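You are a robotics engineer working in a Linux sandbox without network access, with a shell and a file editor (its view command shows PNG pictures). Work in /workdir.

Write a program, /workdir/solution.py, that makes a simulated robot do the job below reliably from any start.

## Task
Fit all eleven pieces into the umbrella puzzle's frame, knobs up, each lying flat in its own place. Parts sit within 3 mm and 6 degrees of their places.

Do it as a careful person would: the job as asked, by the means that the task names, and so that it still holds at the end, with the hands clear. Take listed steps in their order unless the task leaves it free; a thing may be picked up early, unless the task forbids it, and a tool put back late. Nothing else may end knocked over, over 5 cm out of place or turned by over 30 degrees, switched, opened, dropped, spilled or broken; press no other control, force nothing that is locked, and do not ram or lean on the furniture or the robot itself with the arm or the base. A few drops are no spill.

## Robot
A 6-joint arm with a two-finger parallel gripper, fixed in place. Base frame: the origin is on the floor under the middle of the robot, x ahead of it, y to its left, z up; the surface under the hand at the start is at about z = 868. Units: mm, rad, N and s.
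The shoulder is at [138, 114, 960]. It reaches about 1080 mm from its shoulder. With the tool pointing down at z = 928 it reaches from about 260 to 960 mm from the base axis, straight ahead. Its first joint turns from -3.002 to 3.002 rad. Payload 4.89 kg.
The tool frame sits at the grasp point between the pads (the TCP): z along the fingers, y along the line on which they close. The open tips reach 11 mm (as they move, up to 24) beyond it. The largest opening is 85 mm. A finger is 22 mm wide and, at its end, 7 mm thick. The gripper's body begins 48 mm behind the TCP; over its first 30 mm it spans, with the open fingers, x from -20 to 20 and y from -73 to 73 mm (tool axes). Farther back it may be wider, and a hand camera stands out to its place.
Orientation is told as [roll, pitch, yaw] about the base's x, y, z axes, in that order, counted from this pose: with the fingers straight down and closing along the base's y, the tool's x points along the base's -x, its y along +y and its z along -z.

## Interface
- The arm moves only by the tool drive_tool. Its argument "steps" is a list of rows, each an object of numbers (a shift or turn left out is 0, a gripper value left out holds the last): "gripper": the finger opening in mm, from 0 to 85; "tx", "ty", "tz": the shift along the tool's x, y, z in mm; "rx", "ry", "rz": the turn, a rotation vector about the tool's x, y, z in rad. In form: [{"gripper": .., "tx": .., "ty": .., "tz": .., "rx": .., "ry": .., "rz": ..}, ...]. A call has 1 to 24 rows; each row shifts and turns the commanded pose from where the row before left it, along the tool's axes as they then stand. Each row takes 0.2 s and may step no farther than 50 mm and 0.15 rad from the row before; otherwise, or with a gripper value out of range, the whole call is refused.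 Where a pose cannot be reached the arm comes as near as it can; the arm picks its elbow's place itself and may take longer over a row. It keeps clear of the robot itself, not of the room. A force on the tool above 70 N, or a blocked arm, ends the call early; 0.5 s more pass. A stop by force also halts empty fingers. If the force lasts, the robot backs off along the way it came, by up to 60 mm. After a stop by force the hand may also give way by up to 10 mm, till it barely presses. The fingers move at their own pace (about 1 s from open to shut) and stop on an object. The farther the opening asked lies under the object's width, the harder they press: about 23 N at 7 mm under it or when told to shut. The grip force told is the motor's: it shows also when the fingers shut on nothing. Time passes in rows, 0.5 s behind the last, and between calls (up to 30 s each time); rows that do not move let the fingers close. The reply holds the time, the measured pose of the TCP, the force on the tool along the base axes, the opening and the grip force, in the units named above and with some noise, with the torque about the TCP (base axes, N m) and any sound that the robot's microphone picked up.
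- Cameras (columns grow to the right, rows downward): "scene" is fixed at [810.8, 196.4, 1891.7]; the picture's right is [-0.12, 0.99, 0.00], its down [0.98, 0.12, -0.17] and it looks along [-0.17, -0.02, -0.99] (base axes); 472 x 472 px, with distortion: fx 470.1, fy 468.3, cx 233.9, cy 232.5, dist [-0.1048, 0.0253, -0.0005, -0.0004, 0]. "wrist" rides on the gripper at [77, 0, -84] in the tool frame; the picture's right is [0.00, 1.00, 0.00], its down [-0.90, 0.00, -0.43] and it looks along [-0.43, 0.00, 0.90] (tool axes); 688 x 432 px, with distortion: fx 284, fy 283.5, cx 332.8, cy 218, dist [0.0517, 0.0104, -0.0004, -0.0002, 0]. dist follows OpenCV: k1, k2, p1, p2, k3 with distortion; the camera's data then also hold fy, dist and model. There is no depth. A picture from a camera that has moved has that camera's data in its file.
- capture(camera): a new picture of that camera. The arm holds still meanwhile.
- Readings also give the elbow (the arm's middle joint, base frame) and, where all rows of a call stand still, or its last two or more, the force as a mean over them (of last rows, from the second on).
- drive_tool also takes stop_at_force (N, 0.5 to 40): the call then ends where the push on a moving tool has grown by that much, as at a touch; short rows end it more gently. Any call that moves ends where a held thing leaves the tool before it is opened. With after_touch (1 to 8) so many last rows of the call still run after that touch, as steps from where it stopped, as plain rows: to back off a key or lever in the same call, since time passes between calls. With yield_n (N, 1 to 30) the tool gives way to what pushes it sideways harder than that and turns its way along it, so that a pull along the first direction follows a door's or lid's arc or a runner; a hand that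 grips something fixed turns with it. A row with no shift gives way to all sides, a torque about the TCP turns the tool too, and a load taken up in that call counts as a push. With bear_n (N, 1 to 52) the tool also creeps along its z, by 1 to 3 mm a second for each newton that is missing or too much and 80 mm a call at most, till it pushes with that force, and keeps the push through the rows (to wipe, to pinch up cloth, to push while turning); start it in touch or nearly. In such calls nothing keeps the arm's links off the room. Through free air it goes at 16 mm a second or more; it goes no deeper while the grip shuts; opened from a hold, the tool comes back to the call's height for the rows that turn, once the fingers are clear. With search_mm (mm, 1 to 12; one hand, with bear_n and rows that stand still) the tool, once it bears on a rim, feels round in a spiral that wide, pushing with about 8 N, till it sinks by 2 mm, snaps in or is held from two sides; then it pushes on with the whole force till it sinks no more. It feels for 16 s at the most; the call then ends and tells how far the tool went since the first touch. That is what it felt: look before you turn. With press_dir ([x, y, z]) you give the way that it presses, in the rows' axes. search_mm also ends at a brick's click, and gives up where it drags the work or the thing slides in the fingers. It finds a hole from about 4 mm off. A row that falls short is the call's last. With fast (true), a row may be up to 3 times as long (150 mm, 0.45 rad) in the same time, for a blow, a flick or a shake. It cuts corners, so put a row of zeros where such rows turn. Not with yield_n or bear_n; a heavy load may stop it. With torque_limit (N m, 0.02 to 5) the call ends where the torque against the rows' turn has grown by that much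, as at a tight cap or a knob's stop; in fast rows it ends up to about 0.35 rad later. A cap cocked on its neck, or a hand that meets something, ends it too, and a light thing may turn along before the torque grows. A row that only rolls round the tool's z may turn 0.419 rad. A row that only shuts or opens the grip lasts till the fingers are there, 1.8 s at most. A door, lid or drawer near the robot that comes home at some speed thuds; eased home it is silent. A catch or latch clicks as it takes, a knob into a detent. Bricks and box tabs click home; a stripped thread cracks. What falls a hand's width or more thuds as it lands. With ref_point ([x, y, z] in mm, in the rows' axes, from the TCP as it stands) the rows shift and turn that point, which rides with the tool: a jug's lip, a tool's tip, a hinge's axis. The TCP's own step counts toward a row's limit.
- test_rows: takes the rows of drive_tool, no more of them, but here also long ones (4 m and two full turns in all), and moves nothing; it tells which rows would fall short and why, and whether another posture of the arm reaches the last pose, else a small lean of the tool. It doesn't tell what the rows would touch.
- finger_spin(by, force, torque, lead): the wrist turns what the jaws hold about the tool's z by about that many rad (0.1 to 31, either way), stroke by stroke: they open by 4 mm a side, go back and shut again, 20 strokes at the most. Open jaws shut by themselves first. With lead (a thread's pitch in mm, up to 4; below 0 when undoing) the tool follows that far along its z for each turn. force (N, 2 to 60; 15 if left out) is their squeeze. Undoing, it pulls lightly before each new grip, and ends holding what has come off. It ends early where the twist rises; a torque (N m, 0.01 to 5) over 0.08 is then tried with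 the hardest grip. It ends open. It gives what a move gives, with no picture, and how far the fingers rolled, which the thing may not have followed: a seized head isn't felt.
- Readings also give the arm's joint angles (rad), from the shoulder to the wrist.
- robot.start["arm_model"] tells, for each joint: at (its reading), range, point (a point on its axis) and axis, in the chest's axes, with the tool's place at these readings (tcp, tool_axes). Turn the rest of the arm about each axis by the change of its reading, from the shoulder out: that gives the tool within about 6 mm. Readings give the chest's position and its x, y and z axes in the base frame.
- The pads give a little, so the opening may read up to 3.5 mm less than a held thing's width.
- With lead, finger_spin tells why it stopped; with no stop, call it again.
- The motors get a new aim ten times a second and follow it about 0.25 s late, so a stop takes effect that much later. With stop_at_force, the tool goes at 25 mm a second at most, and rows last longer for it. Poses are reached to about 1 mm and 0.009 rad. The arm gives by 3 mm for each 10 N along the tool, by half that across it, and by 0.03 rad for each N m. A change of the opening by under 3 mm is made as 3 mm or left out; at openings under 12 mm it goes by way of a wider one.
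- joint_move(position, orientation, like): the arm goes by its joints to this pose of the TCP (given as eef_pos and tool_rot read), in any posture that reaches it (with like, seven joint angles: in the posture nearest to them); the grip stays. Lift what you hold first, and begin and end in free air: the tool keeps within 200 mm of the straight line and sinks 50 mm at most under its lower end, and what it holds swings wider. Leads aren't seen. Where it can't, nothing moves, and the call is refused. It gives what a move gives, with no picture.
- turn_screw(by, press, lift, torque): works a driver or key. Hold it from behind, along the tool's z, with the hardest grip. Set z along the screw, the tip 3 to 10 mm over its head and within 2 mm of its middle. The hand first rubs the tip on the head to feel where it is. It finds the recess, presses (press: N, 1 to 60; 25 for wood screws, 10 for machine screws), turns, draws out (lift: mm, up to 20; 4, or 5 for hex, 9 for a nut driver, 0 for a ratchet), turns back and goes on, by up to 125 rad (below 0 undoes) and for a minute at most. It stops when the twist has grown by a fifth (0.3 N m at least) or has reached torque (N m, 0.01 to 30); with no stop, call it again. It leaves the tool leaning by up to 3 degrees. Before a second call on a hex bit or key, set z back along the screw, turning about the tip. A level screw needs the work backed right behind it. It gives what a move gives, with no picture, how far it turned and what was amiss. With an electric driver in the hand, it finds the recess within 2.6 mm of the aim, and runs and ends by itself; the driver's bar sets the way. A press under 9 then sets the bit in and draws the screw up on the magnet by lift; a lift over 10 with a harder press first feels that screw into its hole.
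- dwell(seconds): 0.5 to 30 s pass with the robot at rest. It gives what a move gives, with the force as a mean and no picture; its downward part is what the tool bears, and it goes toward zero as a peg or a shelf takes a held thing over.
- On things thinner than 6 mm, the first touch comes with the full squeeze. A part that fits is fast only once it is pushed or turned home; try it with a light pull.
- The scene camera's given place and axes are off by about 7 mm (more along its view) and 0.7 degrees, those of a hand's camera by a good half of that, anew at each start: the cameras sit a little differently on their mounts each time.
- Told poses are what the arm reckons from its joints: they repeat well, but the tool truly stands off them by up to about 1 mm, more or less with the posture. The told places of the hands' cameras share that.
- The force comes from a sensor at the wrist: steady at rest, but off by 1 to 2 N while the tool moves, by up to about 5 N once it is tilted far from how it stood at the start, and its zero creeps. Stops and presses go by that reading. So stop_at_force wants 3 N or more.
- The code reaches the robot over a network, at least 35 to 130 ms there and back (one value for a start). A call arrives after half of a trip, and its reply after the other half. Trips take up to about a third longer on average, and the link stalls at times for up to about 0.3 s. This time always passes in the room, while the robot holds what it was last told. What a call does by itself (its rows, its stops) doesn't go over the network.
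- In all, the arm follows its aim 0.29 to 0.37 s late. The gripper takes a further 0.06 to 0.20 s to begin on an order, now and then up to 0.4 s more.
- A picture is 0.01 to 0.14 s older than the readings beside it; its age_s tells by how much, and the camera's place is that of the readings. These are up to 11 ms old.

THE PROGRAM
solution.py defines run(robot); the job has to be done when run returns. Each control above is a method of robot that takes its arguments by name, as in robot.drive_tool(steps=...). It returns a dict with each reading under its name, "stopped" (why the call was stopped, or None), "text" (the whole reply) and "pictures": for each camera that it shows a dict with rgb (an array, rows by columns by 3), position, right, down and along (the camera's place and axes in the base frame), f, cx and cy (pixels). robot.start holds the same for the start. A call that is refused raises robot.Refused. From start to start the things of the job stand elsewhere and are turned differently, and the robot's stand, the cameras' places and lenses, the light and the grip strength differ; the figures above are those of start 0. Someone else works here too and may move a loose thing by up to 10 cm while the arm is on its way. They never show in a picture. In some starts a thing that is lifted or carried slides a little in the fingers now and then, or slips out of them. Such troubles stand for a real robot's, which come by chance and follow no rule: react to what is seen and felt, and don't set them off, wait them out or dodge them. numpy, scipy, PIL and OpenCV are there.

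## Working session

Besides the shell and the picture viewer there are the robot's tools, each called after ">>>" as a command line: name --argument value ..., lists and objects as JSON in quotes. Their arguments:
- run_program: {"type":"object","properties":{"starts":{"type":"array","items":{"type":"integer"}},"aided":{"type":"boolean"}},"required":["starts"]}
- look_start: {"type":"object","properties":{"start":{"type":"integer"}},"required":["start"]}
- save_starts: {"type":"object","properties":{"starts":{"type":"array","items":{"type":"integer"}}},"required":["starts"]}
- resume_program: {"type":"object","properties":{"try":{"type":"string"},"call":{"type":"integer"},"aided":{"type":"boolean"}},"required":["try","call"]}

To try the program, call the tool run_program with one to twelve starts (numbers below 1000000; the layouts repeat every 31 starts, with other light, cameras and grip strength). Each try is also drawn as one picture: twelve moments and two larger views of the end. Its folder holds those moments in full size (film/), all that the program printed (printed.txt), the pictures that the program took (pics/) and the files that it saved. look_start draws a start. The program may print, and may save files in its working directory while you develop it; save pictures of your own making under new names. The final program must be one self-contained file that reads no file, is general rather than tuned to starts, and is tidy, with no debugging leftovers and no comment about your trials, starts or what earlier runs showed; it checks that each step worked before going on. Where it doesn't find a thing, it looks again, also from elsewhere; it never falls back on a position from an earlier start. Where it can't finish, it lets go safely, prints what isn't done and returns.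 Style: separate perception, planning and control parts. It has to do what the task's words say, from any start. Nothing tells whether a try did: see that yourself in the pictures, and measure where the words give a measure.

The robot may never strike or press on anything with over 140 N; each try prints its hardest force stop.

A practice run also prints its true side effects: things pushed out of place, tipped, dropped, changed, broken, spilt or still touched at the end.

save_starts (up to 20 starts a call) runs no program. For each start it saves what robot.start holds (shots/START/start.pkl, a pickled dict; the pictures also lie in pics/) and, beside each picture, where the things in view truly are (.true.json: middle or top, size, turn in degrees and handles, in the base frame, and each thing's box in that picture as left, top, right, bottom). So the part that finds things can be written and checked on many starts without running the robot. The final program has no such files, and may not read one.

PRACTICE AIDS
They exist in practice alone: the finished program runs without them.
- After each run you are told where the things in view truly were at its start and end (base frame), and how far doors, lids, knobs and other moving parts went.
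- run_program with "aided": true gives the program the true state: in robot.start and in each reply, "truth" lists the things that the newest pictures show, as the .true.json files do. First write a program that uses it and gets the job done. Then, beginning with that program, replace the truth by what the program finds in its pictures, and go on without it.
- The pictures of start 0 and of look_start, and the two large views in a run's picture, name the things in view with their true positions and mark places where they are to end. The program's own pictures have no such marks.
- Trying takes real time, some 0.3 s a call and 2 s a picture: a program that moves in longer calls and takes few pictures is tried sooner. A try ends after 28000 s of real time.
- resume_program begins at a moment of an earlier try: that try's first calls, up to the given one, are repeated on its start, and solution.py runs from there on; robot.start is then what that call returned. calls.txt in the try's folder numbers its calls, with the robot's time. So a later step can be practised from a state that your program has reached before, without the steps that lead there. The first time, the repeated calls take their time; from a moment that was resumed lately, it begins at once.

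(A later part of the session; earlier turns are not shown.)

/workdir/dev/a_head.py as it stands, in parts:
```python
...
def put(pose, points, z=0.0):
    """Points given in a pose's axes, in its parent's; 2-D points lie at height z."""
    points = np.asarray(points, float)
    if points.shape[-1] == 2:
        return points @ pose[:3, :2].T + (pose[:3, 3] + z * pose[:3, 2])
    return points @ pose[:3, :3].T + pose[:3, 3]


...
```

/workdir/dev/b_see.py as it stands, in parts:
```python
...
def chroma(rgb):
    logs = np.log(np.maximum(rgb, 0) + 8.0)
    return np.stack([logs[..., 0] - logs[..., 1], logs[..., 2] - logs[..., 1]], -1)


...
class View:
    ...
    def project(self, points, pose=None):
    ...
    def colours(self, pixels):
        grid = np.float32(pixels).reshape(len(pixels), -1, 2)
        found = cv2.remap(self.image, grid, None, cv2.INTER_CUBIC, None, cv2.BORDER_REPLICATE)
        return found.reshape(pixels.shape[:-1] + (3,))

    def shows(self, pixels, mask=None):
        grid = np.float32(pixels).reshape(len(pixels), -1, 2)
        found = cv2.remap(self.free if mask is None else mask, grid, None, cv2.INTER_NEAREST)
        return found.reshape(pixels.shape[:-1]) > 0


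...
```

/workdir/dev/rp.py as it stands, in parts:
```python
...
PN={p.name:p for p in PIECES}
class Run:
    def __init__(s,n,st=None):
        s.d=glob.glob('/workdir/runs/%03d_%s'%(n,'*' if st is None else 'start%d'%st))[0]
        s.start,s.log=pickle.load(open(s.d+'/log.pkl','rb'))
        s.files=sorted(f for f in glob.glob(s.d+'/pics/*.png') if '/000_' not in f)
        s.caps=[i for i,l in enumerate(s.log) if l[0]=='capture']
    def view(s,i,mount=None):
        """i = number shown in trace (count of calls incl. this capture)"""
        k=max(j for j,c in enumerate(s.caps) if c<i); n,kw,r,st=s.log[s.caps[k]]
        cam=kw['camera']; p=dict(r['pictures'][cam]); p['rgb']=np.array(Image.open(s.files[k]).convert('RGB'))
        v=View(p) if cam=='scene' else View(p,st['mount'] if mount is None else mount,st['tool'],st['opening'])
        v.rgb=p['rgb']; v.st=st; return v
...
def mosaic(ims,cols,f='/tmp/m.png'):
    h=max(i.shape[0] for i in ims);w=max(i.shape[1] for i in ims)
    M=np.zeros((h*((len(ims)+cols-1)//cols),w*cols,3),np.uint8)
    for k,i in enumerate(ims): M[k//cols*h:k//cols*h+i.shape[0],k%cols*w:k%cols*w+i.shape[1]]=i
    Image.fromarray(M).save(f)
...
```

```bash
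cd /workdir/dev; cat > v1.py <<'E'
from rp import *
R=Run(11,6)
print(R.log[375][2].keys())
for t in R.log[375][2]['truth']: print(t)
E
python3 v1.py | cut -c1-260; sed -n '/^160 /,/^175 /p' ../runs/011_start7/trace.txt | cut -c1-130
```

```text
dict_keys(['stopped', 'text', 'taken', 'truth', 'pictures'])
{'name': 'puzzle frame', 'centre': [719.0, 79.0, 875.0], 'size': [240.0, 190.0, 15.0], 'yaw': -90.0, 'tilt': 0, 'foot_top_z': [868.0, 883.0]}
{'name': 'canopy piece', 'centre': [764.0, 156.0, 889.0], 'size': [60.0, 69.0, 25.0], 'yaw': -90.0, 'tilt': 0, 'foot_top_z': [877.0, 902.0]}
{'name': 'canopy piece', 'centre': [761.0, 139.0, 889.0], 'size': [37.0, 63.0, 25.0], 'yaw': -90.0, 'tilt': 0, 'foot_top_z': [877.0, 902.0]}
{'name': 'canopy piece', 'centre': [758.0, 110.0, 889.0], 'size': [31.0, 57.0, 25.0], 'yaw': -89.0, 'tilt': 0, 'foot_top_z': [877.0, 902.0]}
{'name': 'canopy piece', 'centre': [761.0, 82.0, 889.0], 'size': [37.0, 63.0, 25.0], 'yaw': -91.0, 'tilt': 0, 'foot_top_z': [877.0, 902.0]}
{'name': 'canopy piece', 'centre': [764.0, 65.0, 889.0], 'size': [60.0, 69.0, 25.0], 'yaw': -90.0, 'tilt': 0, 'foot_top_z': [877.0, 902.0]}
{'name': 'handle piece', 'centre': [680.0, 129.0, 889.0], 'size': [50.0, 88.0, 25.0], 'yaw': -90.0, 'tilt': 0, 'foot_top_z': [877.0, 902.0]}
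{'name': 'cloud piece', 'centre': [667.0, 42.0, 889.0], 'size': [58.0, 52.0, 25.0], 'yaw': -90.0, 'tilt': 0, 'foot_top_z': [877.0, 902.0]}
{'name': 'cloud piece', 'centre': [664.0, -2.0, 889.0], 'size': [49.0, 47.0, 25.0], 'yaw': -90.0, 'tilt': 0, 'foot_top_z': [877.0, 902.0]}
{'name': 'large raindrop piece', 'centre': [770.0, -8.0, 889.0], 'size': [33.0, 54.0, 25.0], 'yaw': -90.0, 'tilt': 0, 'foot_top_z': [877.0, 902.0]}
{'name': 'medium raindrop piece', 'centre': [711.0, 7.0, 889.0], 'size': [39.0, 27.0, 25.0], 'yaw': -90.0, 'tilt': 0, 'foot_top_z': [877.0, 902.0]}
{'name': 'small raindrop piece', 'centre': [690.0, 166.0, 889.0], 'size': [21.0, 32.0, 25.0], 'yaw': -90.0, 'tilt': 0, 'foot_top_z': [877.0, 902.0]}
160 PICK orange panel [-0.26 0.42] t 264.7
163   fit orange panel 0.99 0.66 [0.08 0.59 -0.01 0.00 0.00 0.06]
166   fit orange panel 1.00 0.62 [0.20 0.37 -0.01 -0.00 0.00 -0.09]
166   hold [-5.72 0.41 30.09] w 11.7
166   seat [-0.24 0.19 0.00 0.00 0.00 0.14] play 0.55
169   fit orange panel 0.00 0.00 [0.00 -0.00 0.00 -0.00 -0.00 0.00]
169   fitframe 1.00 0.40 [-0.17 0.04 -0.22 0.05 -0.01 0.01]
169 SETBACK it has shifted in the fingers
169 SETDOWN
172   FEEL True [136.86 -182.89 -8.79 0.04 -0.07 0.07] [0.1, 0.5, 0.4]
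174 PICK orange panel [-0.26 0.42] t 293.9
177   fit orange panel 0.99 0.65 [-0.13 -0.04 -0.01 0.00 0.00 0.09]
180   fit orange panel 0.98 0.63 [0.24 0.33 -0.01 -0.00 0.00 -0.12]
180   hold [-6.08 0.38 29.46] w 11.7
180   seat [-0.24 0.19 0.00 0.00 0.00 0.14] play 0.55
183   fit orange panel 0.00 0.00 [-0.00 0.00 0.00 0.00 -0.00 0.00]
183   fitframe 1.00 0.39 [-0.01 -0.29 -0.09 0.04 0.01 -0.01]
183 SETBACK it has shifted in the fingers
183 SETDOWN
186   FEEL True [137.25 -182.24 -4.02 -0.27 -0.06 0.03] [0.4, 0.1, 0.8]
188 PICK orange panel [-0.26 0.42] t 318.7
191   fit orange panel 0.99 0.63 [-0.56 0.04 -0.01 0.00 0.00 0.30]
194   fit orange panel 0.99 0.63 [0.16 0.46 -0.01 -0.00 0.00 -0.21]
194   hold [-6.01 0.48 29.36] w 11.7
194   seat [-0.24 0.19 0.00 0.00 0.00 0.14] play 0.55
197   fit orange panel 0.00 0.00 [0.00 0.00 0.00 -0.00 -0.00 -0.00]
197   fitframe 1.00 0.39 [0.11 0.40 0.07 0.04 0.02 0.01]
197 SETBACK it has shifted in the fingers
197 SETDOWN
200   FEEL True [137.06 -182.83 -8.98 -0.33 -0.11 0.22] [0.8, 0.1, 0.5]
202 PICK orange panel [-0.26 0.42] t 345.7
205   fit orange panel 1.00 0.64 [-0.45 0.11 -0.01 0.00 0.00 0.05]
208   fit orange panel 0.99 0.64 [0.43 0.30 -0.01 -0.00 0.00 -0.09]
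208   hold [-5.75 0.40 29.46] w 11.7
208   seat [-0.24 0.19 0.00 0.00 0.00 0.14] play 0.55
211   fit orange panel 0.00 0.00 [0.00 -0.00 0.00 -0.00 -0.00 0.00]
211   fitframe 1.00 0.39 [0.08 -0.01 -0.22 0.06 -0.01 -0.00]
211 SETBACK it has shifted in the fingers
211 SETDOWN
214   FEEL True [137.45 -182.73 -8.65 -0.22 0.24 0.15] [0.1, -0.1, 0.5]
216 PICK orange panel [-0.26 0.42] t 372.5
219   fit orange panel 0.99 0.64 [-0.50 0.08 -0.01 0.00 0.00 0.13]
222   fit orange panel 0.98 0.66 [0.43 0.39 -0.01 -0.00 0.00 -0.17]
222   hold [-5.53 0.48 29.25] w 11.7
222   seat [-0.24 0.19 0.00 0.00 0.00 0.14] play 0.55
225   fit orange panel 0.00 0.00 [0.00 0.00 0.00 0.00 -0.00 0.00]
225   fitframe 0.99 0.39 [0.05 -0.23 -0.11 0.04 -0.02 0.00]
225 SETBACK it has shifted in the fingers
225 SETDOWN
228   FEEL True [136.39 -181.88 -9.03 -0.09 0.04 0.14] [-0.1, 0.1, 0.3]
230 PICK yellow panel [-2.18 0.42] t 399.5
234   fit yellow panel 1.00 0.83 [0.21 -0.19 -0.01 0.00 -0.00 0.17]
237   fit yellow panel 1.00 0.50 [0.30 -0.10 -0.01 0.00 -0.00 -0.08]
237   hold [-5.50 0.30 28.89] w 12.0
237   seat [0.04 -0.06 0.00 0.00 0.00 -0.04] play 0.43
240   fit yellow panel 0.99 0.50 [0.01 -0.09 -0.00 0.00 -0.00 -0.08]
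240   fitframe 1.00 0.61 [-0.06 -0.42 0.01 -0.02 0.10 -0.02]
242   fit yellow panel 1.00 0.50 [-0.01 0.01 -0.01 0.00 -0.00 0.14]
242   fitframe 1.00 0.51 [-0.05 0.01 -0.06 -0.01 0.09 0.03]
243   trim True [0.20 0.44 0.63 -0.10 -0.22 0.09]
244   fit yellow panel 1.00 0.50 [-0.00 -0.01 -0.01 0.00 -0.00 0.07]
244   fitframe 1.00 0.50 [-0.08 0.02 -0.15 0.00 0.07 0.01]
245   trim True [0.06 0.35 -0.46 -0.30 0.27 0.16]
246   fit yellow panel 1.00 0.50 [-0.00 -0.01 -0.01 0.00 -0.00 -0.02]
246   fitframe 1.00 0.51 [0.14 -0.04 -0.04 0.00 0.07 -0.01]
247   trim True [-0.58 0.11 -0.41 0.08 -0.66 0.13]
248   fit yellow panel 1.00 0.50 [-0.00 -0.05 -0.01 0.00 -0.00 -0.00]
248   fitframe 1.00 0.50 [0.04 0.17 -0.09 0.01 0.08 -0.00]
249   trim True [0.43 -0.30 -0.55 0.89 0.19 0.14]
250   fit yellow panel 1.00 0.50 [-0.00 0.06 -0.01 0.00 -0.00 -0.01]
250   fitframe 1.00 0.51 [0.09 -0.17 -0.08 0.01 0.05 0.01]
251   trim True [-0.42 0.05 0.71 0.15 -0.63 0.12]
252   fit yellow panel 0.99 0.50 [0.01 -0.06 -0.01 0.00 -0.00 0.10]
252   fitframe 1.00 0.50 [-0.19 0.07 0.03 -0.00 0.07 -0.02]
253   trim True [0.56 -0.33 -0.57 0.89 0.18 0.23]
254   FEEL True [0.15 -0.33 0.05 0.61 -0.45 -0.26] [0.5, -0.4, 0.7]
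260   fitframe 0.99 0.74 [0.32 0.15 -0.06 0.05 0.10 0.02]
260   fitframe 1.00 0.74 [-0.18 0.17 0.09 -0.03 0.09 0.00]
260   LOCATE yellow panel 0.85 0.96 [-0.21 -0.47 -0.10 -0.27 -0.73 -0.08] (923.7 207.5 882.8 y-90.2 t0.7)
260   fit yellow panel 0.89 0.96 [0.02 -0.14 -0.00 0.00 -0.01 -0.02]
260   SEATED yellow panel [-0.19 -0.62 0.00 0.00 0.00 -0.10]
260 PICK green panel [-0.17 0.42] t 440.2
263   fit green panel 0.93 0.70 [0.44 -0.09 -0.01 0.00 0.00 -0.51]
266   fit green panel 0.98 0.59 [0.06 0.27 -0.01 -0.00 0.00 0.24]
266   hold [-4.95 0.28 29.10] w 11.7
266   seat [-0.13 -0.01 0.00 0.00 0.00 0.07] play 0.44
270   fit green panel 0.47 0.61 [-0.93 0.51 -0.00 0.00 0.00 3.90]
270   fitframe 0.99 0.60 [0.11 0.39 -0.10 0.08 0.06 0.01]
270 SETBACK it has shifted in the fingers
270 SETDOWN
273   FEEL True [3.08 -202.07 -4.22 -0.38 -0.16 3.69] [0.0, 0.5, 0.1]
275 PICK green panel [-0.09 0.42] t 472.8
278   fit green panel 0.98 0.70 [0.76 -0.45 -0.00 -0.00 0.00 0.75]
281   fit green panel 0.92 0.60 [0.05 0.31 -0.01 -0.00 0.00 0.26]
281   hold [-5.76 0.32 29.25] w 12.0
281   seat [-0.13 -0.01 0.00 0.00 0.00 0.07] play 0.44
284   fit green panel 0.93 0.57 [0.23 0.03 -0.00 -0.00 0.00 4.10]
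284   fitframe 0.99 0.60 [0.07 0.12 -0.15 0.07 0.07 -0.00]
286   fit green panel 0.93 0.57 [-0.07 -0.10 -0.00 -0.00 0.00 0.23]
286   fitframe 0.99 0.58 [-0.21 -0.11 -0.29 0.08 0.06 0.01]
286   trim False [-0.12 0.05 0.37 -0.08 -0.09 -0.02]
287   FEEL True [-0.12 0.19 0.50 -0.09 -0.11 0.08] [0.4, 0.5, 0.2]
293   fitframe 1.00 0.67 [-0.11 0.06 0.01 0.10 0.10 -0.04]
293   fitframe 1.00 0.67 [0.02 0.21 -0.00 0.04 0.11 -0.01]
293   LOCATE green panel 0.90 0.96 [0.10 0.56 0.08 -1.50 4.23 0.91] (927.1 180.4 882.7 y-89.2 t4.5)
293   fit green panel 0.88 0.97 [-0.16 0.01 -0.02 -0.01 0.01 0.22]
293   SEATED green panel [-0.06 0.57 0.00 0.00 0.00 1.13]
293 PICK purple panel [-0.09 0.35] t 500.2
297   fit purple panel 0.92 0.81 [0.55 -0.03 -0.00 -0.00 0.01 -0.44]
300   fit purple panel 0.98 0.64 [-0.90 0.37 -0.01 -0.00 0.00 0.58]
300   hold [-4.18 0.29 29.93] w 12.0
300   seat [0.09 0.01 0.00 0.00 0.00 0.15] play 0.28
304   fit purple panel 0.95 0.65 [0.09 -0.00 -0.01 -0.00 0.00 0.11]
304   fitframe 0.99 0.67 [0.01 0.07 -0.18 0.07 0.07 0.01]
306   fit purple panel 0.97 0.65 [-0.06 0.02 -0.00 -0.00 0.00 -0.02]
306   fitframe 0.98 0.54 [0.09 -0.10 0.03 0.06 0.05 -0.02]
306   trim False [-0.18 0.04 -0.53 -0.08 0.11 -0.04]
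307   FEEL True [-0.21 0.01 0.13 -0.11 0.08 0.07] [0.6, 0.6, 0.4]
313   fitframe 0.99 0.68 [-0.01 -0.10 0.19 0.06 0.08 -0.01]
313   fitframe 0.99 0.67 [-0.15 -0.05 0.06 0.06 0.12 0.01]
313   LOCATE purple panel 0.94 0.97 [0.14 0.76 0.04 0.99 -1.26 0.55] (929.6 156.0 883.0 y-89.6 t1.6)
313   fit purple panel 0.95 0.97 [-0.03 0.13 0.02 0.02 -0.00 0.10]
313   SEATED purple panel [0.11 0.89 0.00 0.00 0.00 0.65]
313 PICK handle [-2.27 0.49] t 537.5
316   fit handle 0.99 0.76 [0.17 -1.18 -0.01 0.00 -0.00 -0.07]
319   fit handle 0.97 0.49 [0.67 -0.44 0.00 0.00 0.00 -0.05]
319   hold [-6.88 0.80 28.64] w 11.7
319   seat [-0.00 0.00 0.00 0.00 0.00 -0.00] play 0.57
323   fit handle 0.95 0.49 [-0.28 -0.01 -0.00 0.00 -0.00 0.25]
323   fitframe 1.00 0.70 [-0.18 -0.25 -0.06 -0.02 0.06 -0.00]
325   fit handle 0.95 0.48 [0.02 -0.02 -0.00 -0.00 -0.00 0.10]
325   fitframe 1.00 0.63 [-0.13 -0.15 -0.19 -0.01 0.07 0.02]
326   trim True [-0.12 0.48 -0.17 -0.25 0.16 0.21]
327   fit handle 0.96 0.48 [0.03 -0.01 -0.00 -0.00 -0.00 0.09]
327   fitframe 0.99 0.64 [0.24 -0.09 -0.14 -0.02 0.08 0.01]
328   trim True [-0.41 -0.74 -0.04 0.13 -0.76 0.30]
329   fit handle 0.92 0.48 [0.14 -0.07 0.00 -0.00 0.00 -0.25]
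329   fitframe 1.00 0.63 [-0.23 0.01 -0.12 -0.01 0.07 -0.01]
330   trim True [0.38 0.52 -0.01 -0.04 -0.30 -0.55]
331   fit handle 0.97 0.49 [-0.15 0.07 -0.00 -0.00 -0.00 0.17]
331   fitframe 1.00 0.63 [-0.03 -0.13 -0.09 -0.02 0.06 0.01]
332   trim True [-0.73 0.40 0.02 0.61 -0.56 0.12]
333   fit handle 0.96 0.49 [0.07 0.01 -0.00 -0.00 0.00 0.20]
333   fitframe 0.99 0.63 [0.20 0.14 -0.02 -0.01 0.07 -0.02]
334   trim True [0.40 -0.54 -0.07 -0.43 0.65 0.32]
335   fit handle 0.95 0.48 [-0.09 -0.05 -0.00 -0.00 -0.00 -0.25]
335   fitframe 1.00 0.63 [-0.13 -0.09 0.10 -0.02 0.08 -0.00]
336   trim True [0.05 0.36 -0.18 -0.24 0.17 -0.42]
337   FEEL True [-0.42 0.41 0.03 0.27 -1.02 -0.07] [0.9, 0.2, 0.7]
343   fitframe 1.00 0.63 [-0.03 0.17 -0.12 -0.03 0.14 0.01]
343   fitframe 0.98 0.53 [-0.05 -0.02 -0.06 0.01 0.14 0.00]
343   LOCATE handle 0.90 0.94 [-0.90 0.42 -0.11 -0.24 -0.39 -0.04] (844.1 208.3 882.9 y-90.2 t0.4)
343   fit handle 0.89 0.94 [0.05 0.08 -0.02 -0.00 -0.01 0.01]
343   SEATED handle [-0.85 0.50 0.00 0.00 0.00 -0.03]
343 PICK white cloud [-0.79 0.42] t 581.5
347   fit white cloud 1.00 0.80 [-0.01 -0.04 -0.02 0.00 0.01 -0.05]
350   fit white cloud 1.00 0.66 [0.29 0.07 -0.02 0.00 0.01 0.24]
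350   hold [-5.41 0.25 29.61] w 11.7
350   seat [-0.03 -0.00 0.00 0.00 0.00 -0.01] play 0.52
353   fit white cloud 1.00 0.66 [0.03 -0.03 -0.01 -0.00 0.00 -0.01]
353   fitframe 0.99 0.69 [0.44 0.48 0.04 0.03 0.03 0.02]
355   fit white cloud 0.99 0.66 [0.03 -0.04 -0.02 0.00 0.00 0.07]
355   fitframe 1.00 0.62 [-0.16 -0.11 0.10 0.03 0.02 -0.00]
355   trim False [0.01 -0.04 0.65 0.12 0.26 -0.20]
356   FEEL True [0.01 0.21 -0.10 0.14 0.16 -0.20] [1.4, 0.8, 0.6]
362   fitframe 0.96 0.59 [-0.20 0.06 0.35 0.00 -0.03 -0.01]
362   fitframe 0.96 0.52 [-0.10 0.12 0.28 -0.07 0.02 -0.05]
362   LOCATE white cloud 0.99 1.00 [0.04 0.04 -0.72 1.05 -0.53 -0.25] (829.8 137.5 882.2 y-90.4 t1.2)
362   fit white cloud 0.99 1.00 [0.17 0.11 -0.08 0.02 -0.04 0.02]
362   SEATED white cloud [0.21 0.15 0.00 0.00 0.00 -0.23]
362 PICK grey cloud [-0.17 0.49] t 615.4
366   fit grey cloud 0.94 0.73 [-0.11 0.59 -0.01 -0.00 0.00 -0.04]
369   fit grey cloud 0.89 0.60 [-0.13 0.20 -0.01 -0.00 0.00 -0.26]
369   hold [-5.87 0.18 29.37] w 11.7
369   seat [0.06 -0.01 0.00 0.00 0.00 -0.10] play 0.48
373   fit grey cloud 0.99 0.59 [0.13 0.07 -0.01 -0.00 0.00 0.37]
373   fitframe 0.95 0.67 [-0.13 0.16 0.11 0.05 0.04 -0.02]
375   fit grey cloud 0.70 0.60 [-0.73 -0.39 -0.00 0.00 -0.00 -1.36]
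375   fitframe 0.95 0.58 [0.12 -0.01 0.01 0.06 0.05 0.01]
376   trim True [-1.09 -0.21 -0.18 0.25 -0.22 -1.42]
377   fit grey cloud 0.74 0.60 [0.36 0.40 0.00 0.00 -0.00 2.78]
377   fitframe 0.95 0.58 [-0.04 -0.11 -0.01 0.07 0.06 0.01]
378   trim True [0.09 0.19 -0.10 -0.42 0.06 2.87]
379   fit grey cloud 0.96 0.59 [0.45 -0.14 -0.00 0.00 0.00 -1.36]
379   fitframe 0.95 0.58 [-0.12 0.10 -0.02 0.05 0.05 -0.02]
380   trim True [1.06 0.01 -0.17 0.47 0.09 -1.36]
381   fit grey cloud 0.70 0.60 [-0.80 -0.23 0.00 0.00 -0.00 -1.45]
381   fitframe 0.95 0.58 [0.19 -0.05 0.00 0.05 0.06 -0.00]
382   trim True [-1.11 -0.07 -0.10 0.01 -0.10 -1.22]
383   fit grey cloud 0.89 0.60 [0.84 0.30 -0.01 0.00 0.00 1.30]
383   fitframe 0.95 0.58 [-0.10 0.08 0.15 0.06 0.04 0.03]
384   trim True [1.16 -0.18 -0.19 0.64 -0.37 1.06]
385   fit grey cloud 0.67 0.60 [-0.83 -0.25 -0.00 0.00 -0.00 -1.13]
385   fitframe 0.95 0.59 [0.21 -0.11 0.12 0.06 0.04 -0.03]
386   trim True [-1.03 0.04 -0.30 0.32 0.35 -0.96]
387   FEEL True [-0.40 0.11 6.53 -0.59 0.46 -0.24] [0.0, 0.8, 0.0]
389   fit grey cloud 0.79 0.60 [0.47 0.37 -0.00 -0.00 0.00 2.35]
389   fitframe 0.95 0.59 [-0.28 0.20 0.13 0.07 0.05 0.01]
390   trim True [0.10 0.33 0.49 -0.60 0.58 2.20]
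391   fit grey cloud 0.75 0.60 [-0.28 0.29 -0.00 -0.00 0.00 1.11]
391   fitframe 0.95 0.59 [0.15 -0.10 0.09 0.06 0.05 -0.00]
392   trim True [0.16 -0.02 0.42 -0.10 0.78 1.29]
393   fit grey cloud 0.96 0.59 [0.60 -0.44 -0.01 0.00 0.00 -2.01]
393   fitframe 0.96 0.58 [-0.05 0.17 0.21 0.08 0.04 0.00]
394   trim True [0.78 -0.50 0.50 -0.58 0.57 -2.21]
395   fit grey cloud 0.87 0.60 [-0.44 0.08 -0.00 0.00 -0.00 1.43]
395   fitframe 0.96 0.58 [0.04 -0.17 0.21 0.06 0.03 0.00]
396   trim True [-0.44 -0.67 0.46 0.27 -0.15 1.23]
397   fit grey cloud 0.93 0.60 [0.45 -0.21 0.00 0.00 0.00 -1.43]
397   fitframe 0.96 0.57 [-0.13 -0.04 0.11 0.08 0.06 -0.01]
398   trim True [0.86 0.36 0.45 -0.71 -0.57 -1.80]
399   fit grey cloud 0.89 0.60 [-0.52 0.06 0.00 0.00 -0.00 -0.58]
399   fitframe 0.95 0.58 [-0.01 0.10 0.10 0.05 0.04 0.01]
400   trim True [-1.49 -0.12 0.33 0.22 -0.56 -0.72]
401   FEEL True [0.25 -0.40 6.25 -0.67 0.54 -0.36] [0.2, 0.7, 0.5]
403   fit grey cloud 0.73 0.60 [0.05 0.25 -0.00 -0.00 -0.00 2.48]
403   fitframe 0.94 0.58 [0.08 -0.05 0.20 0.07 0.05 -0.02]
404   trim True [-0.11 0.11 0.23 -0.69 0.55 2.26]
405   fit grey cloud 0.98 0.59 [0.50 -0.22 -0.00 0.00 0.00 -1.66]
405   fitframe 0.96 0.58 [-0.01 -0.06 0.06 0.04 0.05 0.02]
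406   trim True [0.85 -0.07 0.23 0.30 -0.21 -2.06]
407   fit grey cloud 0.82 0.60 [-0.32 0.34 -0.00 -0.00 0.00 1.21]
407   fitframe 0.96 0.57 [-0.00 0.18 0.01 0.05 0.06 -0.00]
408   trim True [-0.55 0.32 -0.13 0.46 -0.68 1.31]
409   fit grey cloud 0.99 0.60 [0.38 -0.38 -0.01 0.00 0.00 -1.30]
409   fitframe 0.96 0.58 [0.06 -0.15 0.14 0.05 0.04 -0.01]
410   trim True [0.43 0.01 0.04 -0.67 0.56 -1.57]
411   fit grey cloud 0.85 0.60 [-0.47 0.12 0.00 0.00 -0.00 1.65]
411   fitframe 0.94 0.58 [-0.04 -0.15 0.21 0.06 0.04 0.00]
< truncated lines 243-864 >
...0.49 2.91 -3.75 7.55 -1.37] (878.4 138.9 882.8 y-81.4 t8.4)
2248   LOCATE grey cloud 0.35 0.64 [47.37 39.17 8.55 5.35 -20.32 -138.60] (945.4 275.3 888.4 y-179.8 t16.2)
2254   LOCATE grey cloud 0.36 0.96 [-14.97 -75.83 8.15 10.63 6.02 107.90] (559.7 189.3 888.0 y78.2 t10.5)
2258   LOCATE grey cloud 0.35 0.91 [-10.57 -81.62 6.45 -3.04 -7.33 44.96] (550.0 271.8 886.3 y5.0 t7.7)
2264   LOCATE grey cloud 0.37 0.97 [-37.97 -69.68 -8.55 -9.06 -0.31 160.90] (550.1 102.5 871.3 y141.1 t6.4)
2268   LOCATE grey cloud 0.38 0.96 [-62.22 -51.99 0.14 -7.86 -5.27 144.65] (544.9 -54.4 880.0 y144.9 t7.1)
2274   LOCATE grey cloud 0.38 0.94 [-53.60 62.89 3.45 -2.73 -6.72 -130.88] (545.8 -293.5 883.3 y-41.0 t5.8)
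2278   LOCATE grey cloud 0.30 0.97 [56.17 -41.89 5.50 4.27 3.54 110.15] (857.6 76.6 885.4 y0.2 t4.7)
2284   LOCATE grey cloud 0.26 0.87 [-51.01 -56.87 -1.25 -9.84 3.15 -140.83] (866.8 132.1 878.6 y38.9 t7.9)
2288   LOCATE grey cloud 0.33 0.80 [-8.22 60.57 -4.35 -13.02 15.84 -78.83] (899.7 75.2 875.5 y0.4 t18.9)
2294   LOCATE grey cloud 0.25 0.88 [33.89 -53.36 5.13 13.75 14.53 131.46] (912.9 115.7 885.0 y-97.5 t15.9)
2298   LOCATE grey cloud 0.00 0.00 False None
2304   LOCATE grey cloud 0.25 0.91 [-49.99 -32.17 1.98 6.18 4.08 -142.77] (924.7 122.2 881.8 y77.1 t5.6)
2308   LOCATE grey cloud 0.23 0.72 [10.74 67.51 8.94 17.36 1.44 -79.70] (877.3 153.6 888.8 y-10.3 t16.0)
2310 SETBACK no stance shows that place
2316   LOCATE grey cloud 0.36 0.64 [-60.42 -2.38 9.69 16.79 -2.58 0.73] (943.9 275.1 889.6 y-179.3 t17.0)
2320   LOCATE grey cloud 0.37 0.76 [-58.27 10.96 4.28 2.68 -4.29 -8.83] (877.7 274.5 884.2 y-178.8 t5.1)
2320 SETBACK it is not to be seen
2320 SEARCH grey cloud
2326   LOCATE grey cloud 0.34 0.96 [2.27 1.51 3.56 -0.46 -0.50 10.02] (880.6 274.4 883.4 y-180.0 t0.7)
2330   LOCATE grey cloud 0.35 0.91 [-40.86 -33.02 3.52 -0.39 0.87 39.70] (880.6 274.5 883.4 y179.7 t0.9)
2337   LOCATE grey cloud 0.36 0.87 [25.48 75.31 -5.28 -2.12 5.73 -9.34] (541.7 -524.2 874.6 y140.7 t6.1)
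2341   LOCATE grey cloud 0.30 0.89 [-11.93 -81.68 -9.95 -6.10 -2.83 177.86] (539.8 -474.1 869.9 y138.0 t4.3)
2347   LOCATE grey cloud 0.43 0.94 [57.40 27.88 -0.37 9.83 3.18 -26.12] (545.3 10.3 879.5 y123.8 t10.2)
2351   LOCATE grey cloud 0.28 0.84 [-55.44 -19.79 9.03 16.72 2.69 19.60] (945.3 275.4 888.9 y179.7 t16.9)
2357   LOCATE grey cloud 0.23 0.85 [57.92 6.33 3.69 -2.76 15.75 -85.17] (846.0 230.5 883.6 y-135.7 t14.6)
2361   LOCATE grey cloud 0.38 0.94 [-50.62 -37.11 3.22 -7.39 0.77 157.16] (541.3 79.9 883.1 y117.3 t5.3)
2367   LOCATE grey cloud 0.32 0.76 [61.41 12.63 8.06 3.37 -18.46 -169.84] (871.6 275.1 887.9 y179.2 t12.6)
2371   LOCATE grey cloud 0.35 0.92 [1.25 1.19 2.49 -3.56 -6.88 1.33] (880.2 274.6 882.4 y-178.7 t7.7)
2377   LOCATE grey cloud 0.43 1.00 [-20.27 -73.67 6.90 -10.61 -2.88 -59.22] (556.2 193.9 886.8 y-89.4 t10.5)
2381   LOCATE grey cloud 0.36 0.78 [28.73 -54.82 5.80 6.60 7.73 119.87] (874.9 275.0 885.7 y-179.9 t8.4)
2387   LOCATE grey cloud 0.41 0.99 [-28.14 -78.33 2.89 1.98 -15.71 -9.42] (543.6 101.3 882.8 y-39.5 t15.8)
2391   LOCATE grey cloud 0.40 0.96 [-62.79 -51.18 -3.09 -5.82 -6.39 143.72] (544.3 -53.6 876.8 y143.9 t6.5)
2397   LOCATE grey cloud 0.36 0.98 [-53.63 62.47 -2.84 -8.06 -12.81 -127.58] (546.2 -293.6 877.0 y-38.2 t12.2)
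2401   LOCATE grey cloud 0.29 0.97 [55.96 -40.77 7.23 6.62 8.68 109.79] (858.8 76.4 887.1 y0.1 t9.3)
2407   LOCATE grey cloud 0.27 0.84 [-50.53 -56.71 -0.91 -10.98 9.40 -141.55] (866.3 132.0 879.0 y37.9 t11.0)
2411   LOCATE grey cloud 0.31 0.81 [-10.93 60.00 -6.54 13.41 -19.94 -77.37] (899.8 72.4 873.3 y1.6 t22.2)
2417   LOCATE grey cloud 0.24 0.90 [27.19 58.66 -6.09 13.41 -9.23 -111.03] (912.9 120.4 873.8 y-101.6 t13.8)
2421   LOCATE grey cloud 0.00 0.00 False None
2427   LOCATE grey cloud 0.25 0.91 [-55.18 -22.96 1.70 1.34 7.77 -153.02] (925.0 122.4 881.6 y76.8 t5.7)
2431   LOCATE grey cloud 0.28 0.72 [12.47 63.72 23.96 9.07 6.52 -105.46] (881.5 153.9 903.8 y-35.7 t9.6)
2433 SETBACK no stance shows that place
2439   LOCATE grey cloud 0.37 0.63 [-61.51 -2.38 8.51 15.23 -3.09 0.58] (945.0 275.1 888.4 y-179.4 t15.5)
2443   LOCATE grey cloud 0.37 0.76 [-56.99 10.30 6.03 7.57 -0.53 -10.30] (876.4 274.9 885.9 y179.7 t7.6)
2443 SETBACK it is not to be seen
2443 SEARCH grey cloud
2449   LOCATE grey cloud 0.35 0.96 [2.32 1.64 3.01 -0.58 -0.37 9.97] (880.5 274.3 882.9 y180.0 t0.7)
2453   LOCATE grey cloud 0.33 0.91 [-40.98 -32.86 3.91 -0.34 0.13 39.97] (880.6 274.3 883.8 y180.0 t0.4)
2460   LOCATE grey cloud 0.42 1.00 [27.60 79.52 -8.73 3.42 1.00 167.08] (545.3 -49.3 871.1 y-42.9 t2.4)
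2464   LOCATE grey cloud 0.19 1.00 [-0.55 0.19 0.03 -5.35 5.88 -2.20] (884.0 241.4 879.9 y-72.2 t7.9)
2470   LOCATE grey cloud 0.39 0.96 [-11.03 -80.34 -4.45 0.07 -11.69 32.29] (541.4 -231.2 875.4 y-7.6 t11.5)
2474   LOCATE grey cloud 0.36 0.86 [27.78 77.80 -6.82 2.20 1.21 169.81] (538.5 -525.2 873.1 y-40.2 t1.7)
2480   LOCATE grey cloud 0.40 0.91 [-35.11 -53.09 14.78 -3.07 -6.67 8.33] (542.9 57.7 894.7 y-31.7 t7.3)
2484   LOCATE grey cloud 0.35 0.98 [12.41 -78.25 -8.82 11.53 -0.08 136.18] (554.5 276.0 871.1 y86.5 t9.0)
2490   LOCATE grey cloud 0.26 1.00 [-0.67 -0.45 3.08 -4.31 8.02 -2.26] (878.4 138.9 883.0 y-82.3 t9.1)
2494   LOCATE grey cloud 0.37 0.64 [48.49 36.79 9.73 6.74 -22.15 -138.31] (944.8 275.3 889.6 y-179.7 t17.9)
2500   LOCATE grey cloud 0.39 0.98 [-15.18 -75.79 2.94 3.52 -9.90 110.17] (559.5 192.0 882.8 y80.4 t9.0)
2504   LOCATE grey cloud 0.33 0.96 [-2.59 -78.77 -10.17 14.64 3.34 124.09] (557.9 268.8 869.7 y84.6 t12.2)
2510   LOCATE grey cloud 0.42 0.91 [-54.32 -37.82 17.66 -8.16 5.41 141.92] (545.7 138.1 897.5 y122.2 t7.5)
2514   LOCATE grey cloud 0.41 0.85 [-61.33 7.64 -3.92 3.26 -9.45 -9.78] (545.8 5.2 876.0 y-9.8 t10.0)
2520   LOCATE grey cloud 0.40 1.00 [-53.24 63.66 1.38 -1.51 -6.39 -129.77] (545.1 -295.7 881.3 y-39.9 t5.3)
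2524   LOCATE grey cloud 0.28 0.97 [53.76 -42.15 5.97 5.65 6.99 109.81] (858.2 76.5 885.8 y-0.0 t7.7)
2530   LOCATE grey cloud 0.40 1.00 [-0.82 0.88 2.70 0.20 -0.59 -0.31] (811.7 81.1 882.6 y-90.3 t0.6)
2534   LOCATE grey cloud 0.34 0.83 [-11.90 59.59 -5.60 17.78 -24.60 -75.93] (900.0 71.4 874.3 y2.4 t28.1)
2540   LOCATE grey cloud 0.29 0.65 [16.36 71.41 17.07 7.84 8.54 -102.01] (842.3 110.2 896.9 y-32.3 t10.1)
2544   LOCATE grey cloud 0.00 0.00 False None
2550   LOCATE grey cloud 0.25 0.91 [-53.54 -24.80 1.65 3.98 5.66 -153.16] (925.0 122.3 881.5 y76.7 t5.0)
2554   LOCATE grey cloud 0.29 0.73 [12.81 68.07 10.17 20.69 0.43 -79.92] (877.5 153.2 890.0 y-10.7 t19.0)
2556 SETBACK no stance shows that place
2562   LOCATE grey cloud 0.35 0.96 [2.80 0.75 3.51 0.28 -0.58 0.09] (880.7 274.4 883.4 y-179.9 t0.6)
2566   LOCATE grey cloud 0.37 0.74 [-57.49 10.60 5.98 6.69 0.41 -10.50] (876.9 274.7 885.9 y179.5 t6.7)
2566 SETBACK it is not to be seen
2566 SEARCH grey cloud
2572   LOCATE grey cloud 0.34 0.96 [1.91 1.59 3.38 -0.75 -0.61 9.96] (880.9 274.3 883.3 y180.0 t1.0)
2576   LOCATE grey cloud 0.36 0.91 [-41.00 -33.13 3.04 -0.71 0.90 39.65] (880.8 274.5 882.9 y179.6 t1.1)
2583   LOCATE grey cloud 0.37 0.91 [28.46 78.12 -4.95 4.32 8.14 171.73] (537.8 -522.6 874.9 y-38.0 t6.1)
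2587   LOCATE grey cloud 0.32 0.88 [-12.85 -79.97 -6.79 3.84 5.35 -175.38] (540.2 -474.7 873.1 y144.5 t4.3)
2593   LOCATE grey cloud 0.41 0.96 [28.52 77.00 -6.18 -4.17 9.27 -8.35] (545.8 -44.1 873.7 y141.6 t10.2)
2597   LOCATE grey cloud 0.31 0.95 [3.82 1.85 1.51 -4.17 5.11 8.16] (882.4 274.6 881.4 y178.2 t6.6)
2603   LOCATE grey cloud 0.38 0.92 [33.11 52.51 20.21 -7.68 0.49 -139.05] (541.9 58.2 900.1 y-19.2 t5.9)
2607   LOCATE grey cloud 0.38 0.97 [3.96 -81.31 8.27 1.03 -4.33 40.94] (546.7 280.5 888.1 y-9.0 t4.4)
2613   LOCATE grey cloud 0.34 0.93 [1.03 1.21 3.08 -0.81 -1.72 0.30] (880.4 274.6 882.9 y-179.7 t1.9)
2617   LOCATE grey cloud 0.29 1.00 [-0.65 -0.46 2.26 -3.58 7.78 -2.10] (878.4 138.8 882.1 y-82.1 t8.6)
2623   LOCATE grey cloud 0.38 1.00 [-23.27 -78.14 11.39 4.64 5.81 29.35] (551.3 191.5 891.3 y-0.6 t7.4)
2627   LOCATE grey cloud 0.31 0.77 [-24.11 -55.54 2.24 -8.59 -18.92 158.79] (846.6 228.9 882.1 y-140.0 t14.7)
2633   LOCATE grey cloud 0.33 0.83 [-62.60 23.29 -0.29 2.96 0.34 -12.09] (544.5 20.8 879.6 y-12.1 t3.0)
2637   LOCATE grey cloud 0.40 0.99 [-27.03 -74.27 3.48 -7.43 -3.88 169.42] (546.6 101.7 883.3 y139.6 t5.6)
2643   LOCATE grey cloud 0.39 0.95 [-63.12 30.75 19.71 6.48 4.09 119.34] (543.1 -179.2 899.6 y119.5 t6.3)
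2647   LOCATE grey cloud 0.28 0.82 [-59.83 -45.65 -1.07 -5.78 10.57 -151.27] (864.7 130.4 878.8 y38.4 t8.8)
2653   LOCATE grey cloud 0.40 1.00 [-0.87 0.96 3.14 0.64 -0.20 -0.41] (811.7 81.1 883.0 y-90.4 t0.7)
2657   LOCATE grey cloud 0.37 0.81 [25.27 -54.54 -1.05 -9.46 -12.58 119.38] (898.4 75.6 878.8 y-0.0 t13.0)
2663   LOCATE grey cloud 0.29 0.65 [15.88 72.45 16.01 7.76 0.62 -104.20] (841.2 110.1 895.9 y-34.3 t6.7)
2667   LOCATE grey cloud 0.00 0.00 False None
2673   LOCATE grey cloud 0.26 0.91 [-41.75 -38.34 2.22 7.78 -3.92 37.60] (914.4 119.1 882.1 y-102.3 t8.6)
2677   LOCATE grey cloud 0.28 0.73 [12.20 67.85 10.82 23.51 -2.11 -81.09] (877.5 152.6 890.7 y-12.1 t21.7)
2679 SETBACK no stance shows that place
2685   LOCATE grey cloud 0.35 0.62 [-61.26 -2.25 9.56 16.29 -1.30 0.20] (944.7 274.9 889.4 y-179.8 t16.3)
2689   LOCATE grey cloud 0.37 0.88 [-53.69 -8.94 2.66 -1.89 -6.63 11.78] (880.4 274.7 882.5 y-178.2 t6.9)
2689 SETBACK it is not to be seen
2689 SEARCH grey cloud
2695   LOCATE grey cloud 0.32 0.96 [2.05 1.61 3.43 -1.16 -0.50 9.97] (880.7 274.3 883.3 y180.0 t1.3)
2699   LOCATE grey cloud 0.26 0.96 [-44.48 56.91 8.33 9.99 -11.72 -89.27] (861.1 76.0 888.2 y0.3 t13.9)
2706   LOCATE grey cloud 0.34 0.94 [28.20 77.75 -4.59 -0.63 5.29 168.22] (538.2 -525.0 875.3 y-41.7 t3.6)
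2710   LOCATE grey cloud 0.32 0.89 [-12.79 -84.65 -6.84 7.75 -6.30 0.39] (537.3 -478.3 873.0 y-39.6 t10.0)
2716   LOCATE grey cloud 0.37 1.00 [10.99 79.61 6.14 1.32 1.54 -2.18] (556.9 -233.1 886.0 y137.8 t2.0)
2720   LOCATE grey cloud 0.43 0.88 [-43.79 -44.08 6.13 1.41 -4.64 19.69] (552.1 32.7 886.0 y-20.3 t4.8)
2726   LOCATE grey cloud 0.33 0.95 [2.54 0.97 0.36 8.14 7.08 5.94] (878.8 277.8 880.2 y176.0 t10.8)
2730   LOCATE grey cloud 0.24 0.99 [2.65 -0.98 2.76 4.84 4.04 -6.26] (819.6 183.6 882.6 y-116.3 t6.3)
2736   LOCATE grey cloud 0.30 1.00 [-0.61 -0.63 2.56 -4.61 9.52 -2.41] (878.2 138.8 882.4 y-82.4 t10.6)
2740   LOCATE grey cloud 0.35 0.63 [47.33 38.90 9.19 5.24 -20.51 -138.57] (945.2 275.2 889.1 y-179.7 t16.3)
2746   LOCATE grey cloud 0.37 0.99 [-13.81 -78.42 -0.74 5.63 -5.05 113.49] (559.4 186.5 879.1 y83.6 t6.4)
2750   LOCATE grey cloud 0.39 0.97 [-1.63 -79.03 -0.56 18.44 0.65 125.73] (558.5 268.0 879.3 y86.6 t14.9)
2756   LOCATE grey cloud 0.40 0.96 [-26.29 -76.42 8.00 -10.71 -5.00 173.91] (546.2 102.0 887.9 y144.3 t7.8)
2760   LOCATE grey cloud 0.39 0.99 [-64.29 -55.00 -9.97 1.21 -14.23 -39.39] (542.9 -57.5 869.9 y-39.6 t14.0)
2766   LOCATE grey cloud 0.42 0.84 [-46.04 70.95 8.17 4.46 1.98 -129.64] (546.8 -297.6 888.0 y-29.7 t3.9)
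2770   LOCATE grey cloud 0.29 0.97 [56.36 -41.33 4.93 6.40 6.55 110.05] (858.1 76.2 884.8 y0.2 t7.8)
2776   LOCATE grey cloud 0.41 1.00 [-0.53 0.88 2.45 0.18 -1.38 -0.28] (811.7 80.8 882.3 y-90.3 t1.4)
2780   LOCATE grey cloud 0.32 0.83 [-11.57 59.31 -6.46 14.53 -23.63 -75.84] (900.4 71.6 873.4 y2.8 t25.7)
2786   LOCATE grey cloud 0.27 0.88 [26.26 -60.68 5.42 12.15 13.59 116.73] (912.7 116.3 885.3 y-102.5 t15.2)
2790   LOCATE grey cloud 0.00 0.00 False None
2796   LOCATE grey cloud 0.24 0.90 [-53.70 -24.37 1.67 8.11 2.73 -153.83] (925.5 122.2 881.5 y76.0 t6.2)
2800   LOCATE grey cloud 0.20 0.81 [-8.09 64.56 1.19 3.99 12.91 81.03] (879.7 145.7 881.1 y141.4 t12.4)
2802 SETBACK no stance shows that place
2808   LOCATE grey cloud 0.36 0.63 [-62.11 -2.46 8.33 15.27 -2.02 0.43] (945.6 275.1 888.2 y-179.6 t15.4)
2812   LOCATE grey cloud 0.39 0.74 [-59.54 11.17 5.02 4.01 3.07 -11.63] (879.0 274.5 884.9 y178.4 t5.0)
2812 SETBACK it is not to be seen
2814   findframe 0.92 0.96 (886.6 175.6 882.9 y-90.1 t0.1)
2818   fitframe 0.93 0.88 [-0.08 -0.48 -0.11 -0.03 0.11 0.02]
2818   fitframe 0.93 0.79 [-0.09 -0.49 0.07 0.02 0.10 -0.00]
2818   LOCATE red panel 0.94 0.86 [-0.25 1.03 -0.12 0.83 0.80 -0.64] (930.2 258.8 882.7 y-90.8 t1.2)
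2818   fit red panel 0.96 0.86 [0.15 0.04 -0.02 0.01 0.02 0.05]
2818   SEATED red panel [-0.10 1.07 0.00 0.00 0.00 -0.59]
2818   LOCATE yellow panel 0.88 0.91 [-0.33 -0.66 0.02 -0.09 -1.01 -0.20] (923.9 207.9 882.9 y-90.3 t1.0)
2818   fit yellow panel 0.89 0.91 [0.01 -0.09 0.00 0.01 -0.02 0.04]
2818   SEATED yellow panel [-0.32 -0.75 0.00 0.00 0.00 -0.16]
2818   LOCATE green panel 0.82 0.95 [-0.33 -0.43 -0.12 2.50 -1.67 0.61] (926.1 181.1 882.8 y-89.5 t3.0)
2818   fit green panel 0.68 0.95 [0.10 -0.19 0.00 0.03 0.00 -0.21]
2818   SEATED green panel [-0.23 -0.61 0.00 0.00 0.00 0.40]
2818   LOCATE purple panel 0.92 0.97 [0.71 -0.55 1.11 2.60 -1.58 -0.00] (928.3 155.8 884.0 y-90.1 t3.0)
2822   fitframe 0.95 0.75 [0.25 -0.61 -0.09 0.01 0.13 0.02]
2822   fitframe 0.97 0.68 [0.35 -0.57 0.17 -0.00 0.14 0.03]
2822   LOCATE purple panel 0.90 0.97 [0.25 0.57 0.66 0.86 -0.27 0.51] (929.4 156.2 883.5 y-89.6 t0.9)
2822   fit purple panel 0.94 0.97 [-0.16 0.30 0.02 0.01 0.01 0.09]
2822   SEATED purple panel [0.10 0.87 0.00 0.00 0.00 0.60]
2822   LOCATE handle 0.88 0.81 [-1.32 -0.64 -0.24 -0.37 -1.17 -0.32] (843.7 208.7 882.6 y-90.5 t1.2)
2822   fit handle 0.88 0.83 [0.13 0.06 -0.02 -0.01 -0.02 0.01]
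2822   SEATED handle [-1.19 -0.58 0.00 0.00 0.00 -0.31]
2822   LOCATE white cloud 0.88 1.00 [-0.33 -0.13 -1.37 3.03 -1.36 -0.44] (829.9 138.2 881.5 y-90.6 t3.3)
2826   fitframe 0.97 0.71 [-0.00 -0.53 0.11 -0.01 0.01 -0.00]
2826   fitframe 0.96 0.68 [0.08 -0.57 -0.07 -0.03 0.06 0.01]
2826   LOCATE white cloud 0.97 1.00 [0.20 -0.04 -0.74 0.74 0.73 -0.55] (830.0 137.7 882.1 y-90.7 t1.0)
2826   fit white cloud 0.97 1.00 [-0.25 0.16 -0.08 0.03 0.04 -0.38]
2826   SEATED white cloud [-0.06 0.13 0.00 0.00 0.00 -0.93]
2826   LOCATE large raindrop 0.88 0.71 [0.18 1.51 0.00 1.63 -0.20 0.15] (933.6 87.9 882.9 y-90.0 t1.6)
2826   fit large raindrop 0.88 0.72 [-0.03 -0.09 0.00 0.01 -0.00 -0.61]
2826   SEATED large raindrop [0.15 1.42 0.00 0.00 0.00 -0.45]
2826   LOCATE medium raindrop 0.76 0.94 [-0.02 -0.99 0.71 5.07 -3.32 0.48] (879.5 101.8 883.6 y-89.7 t6.1)
2830   fitframe 0.94 0.74 [0.12 -0.38 0.18 -0.01 0.09 0.02]
2830   fitframe 0.94 0.53 [0.08 -0.79 0.20 0.01 0.05 0.02]
2830   LOCATE medium raindrop 0.90 0.93 [-0.35 -0.72 0.78 -1.28 -1.74 -0.26] (879.8 102.1 883.7 y-90.4 t2.2)
2830   fit medium raindrop 0.90 0.93 [-0.09 0.09 0.01 0.00 -0.00 0.15]
2830   SEATED medium raindrop [-0.44 -0.63 0.00 0.00 0.00 -0.11]
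2830   LOCATE small raindrop 0.84 0.82 [1.00 0.31 1.47 -1.97 10.31 3.66] (856.5 261.1 884.3 y-86.5 t10.5)
2834   fitframe 0.93 0.51 [0.13 -0.36 -0.12 0.05 0.02 0.01]
2834   fitframe 0.94 0.57 [0.21 -0.37 0.21 0.04 0.07 0.01]
2834   LOCATE small raindrop 0.76 0.80 [0.09 0.90 -0.26 1.68 12.91 1.34] (857.1 262.0 882.6 y-88.8 t13.0)
2835 END real 2901 cpu 401
```

```bash
cd /workdir/dev; cat > v1.py <<'E'
from rp import *
R=Run(11,7)
ims=[]
for i in (166,169,270,284,375,379):
    v=R.view(i); p=PN[v.st['held']]; P=v.st['tool']@v.st['hold']
    ims.append(cv2.resize(v.rgb[120:370,180:490],None,fx=1.6,fy=1.6,interpolation=cv2.INTER_CUBIC))
    px=v.project(put(P,p.face)); c=v.colours(px)[v.shows(px)]
    print(i,p.name,np.median(c,0),np.median(chroma(c),0)-v.st['wood'],p.tint,v.st['wood'])
mosaic(ims,3)
E
python3 v1.py
```

```text
166 orange panel [147.84 111.12 105.86] [-0.09  0.23] [ 0.25 -0.26] [ 0.19 -0.4 ]
169 orange panel [118.9   98.94  77.34] [-0.05  0.19] [ 0.25 -0.26] [ 0.19 -0.4 ]
270 green panel [115.41  68.56  64.67] [-0.04  0.24] [-0.56 -0.23] [ 0.19 -0.4 ]
284 green panel [157.37 145.75 124.13] [-0.12  0.26] [-0.56 -0.23] [ 0.19 -0.4 ]
375 grey cloud [166.28 137.97 101.06] [-0.02  0.07] [-0.23  0.42] [ 0.19 -0.4 ]
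379 grey cloud [153.44 126.04  91.21] [-0.02  0.11] [-0.23  0.42] [ 0.19 -0.4 ]
```

View /tmp/m.png

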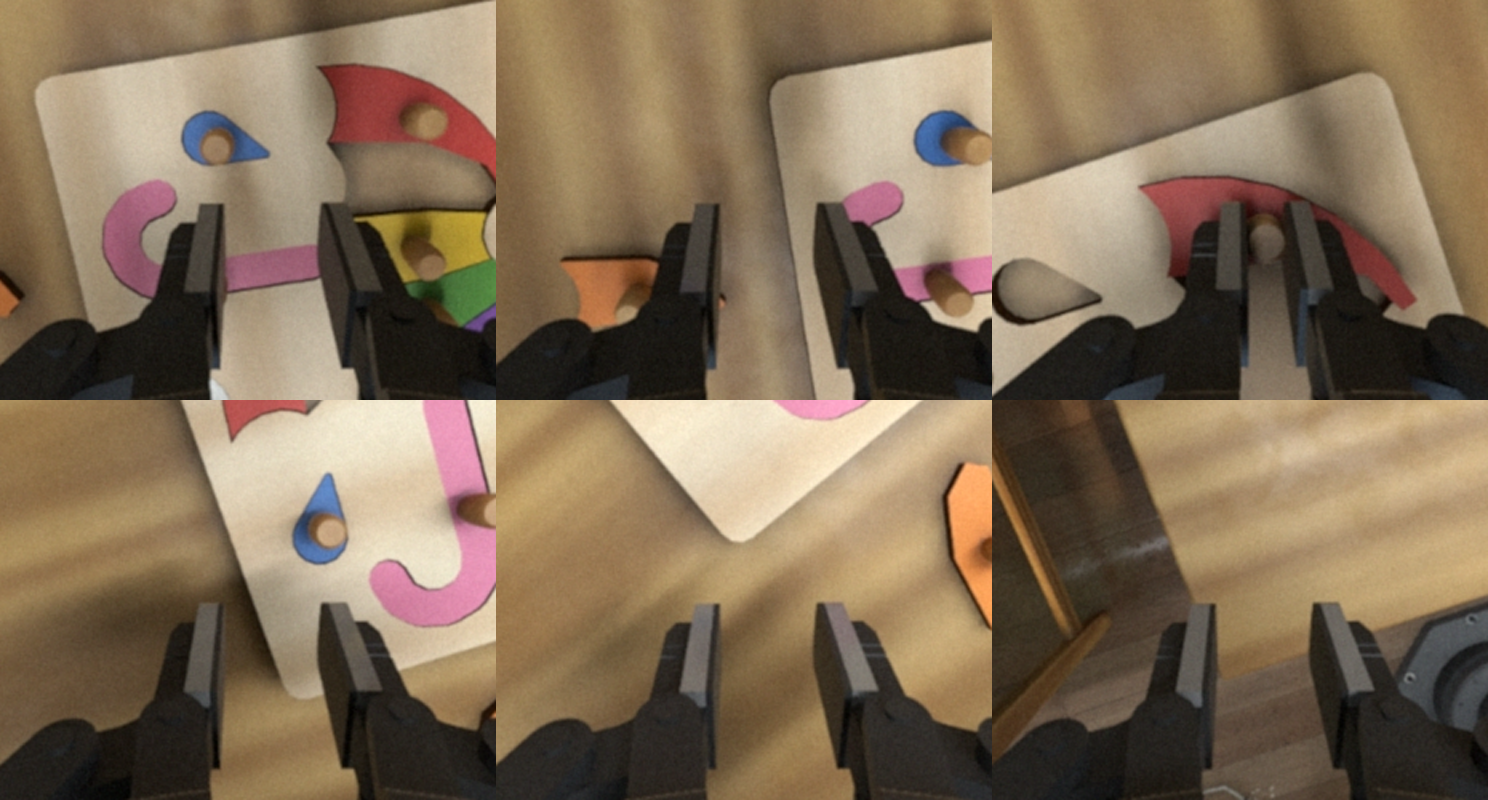

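```bash
cd /workdir/dev; sed -i "s|if '/000_' not in f)|if '/000_' not in f); s.files.sort(key=lambda f:int(f.split('/')[-1].split('_')[0]))|" rp.py; python3 v1.py; ls ../runs/011_start7/pics | wc -l; du -sh ../runs; df -h /workdir | tail -1
```

```text
166 orange panel [150.89  93.16  59.7 ] [ 0.25 -0.05] [ 0.25 -0.26] [ 0.19 -0.4 ]
169 orange panel [132.95  80.1   50.08] [0.24 0.01] [ 0.25 -0.26] [ 0.19 -0.4 ]
270 green panel [ 76.96 108.41  64.13] [-0.54 -0.05] [-0.56 -0.23] [ 0.19 -0.4 ]
284 green panel [62.84 95.39 54.7 ] [-0.53 -0.09] [-0.56 -0.23] [ 0.19 -0.4 ]
375 grey cloud [123.13 131.15 135.56] [-0.24  0.44] [-0.23  0.42] [ 0.19 -0.4 ]
379 grey cloud [112.96 120.36 125.55] [-0.25  0.44] [-0.23  0.42] [ 0.19 -0.4 ]
2598
1.6G	../runs
/dev/vda        252G  3.5G   78G   5% /
```

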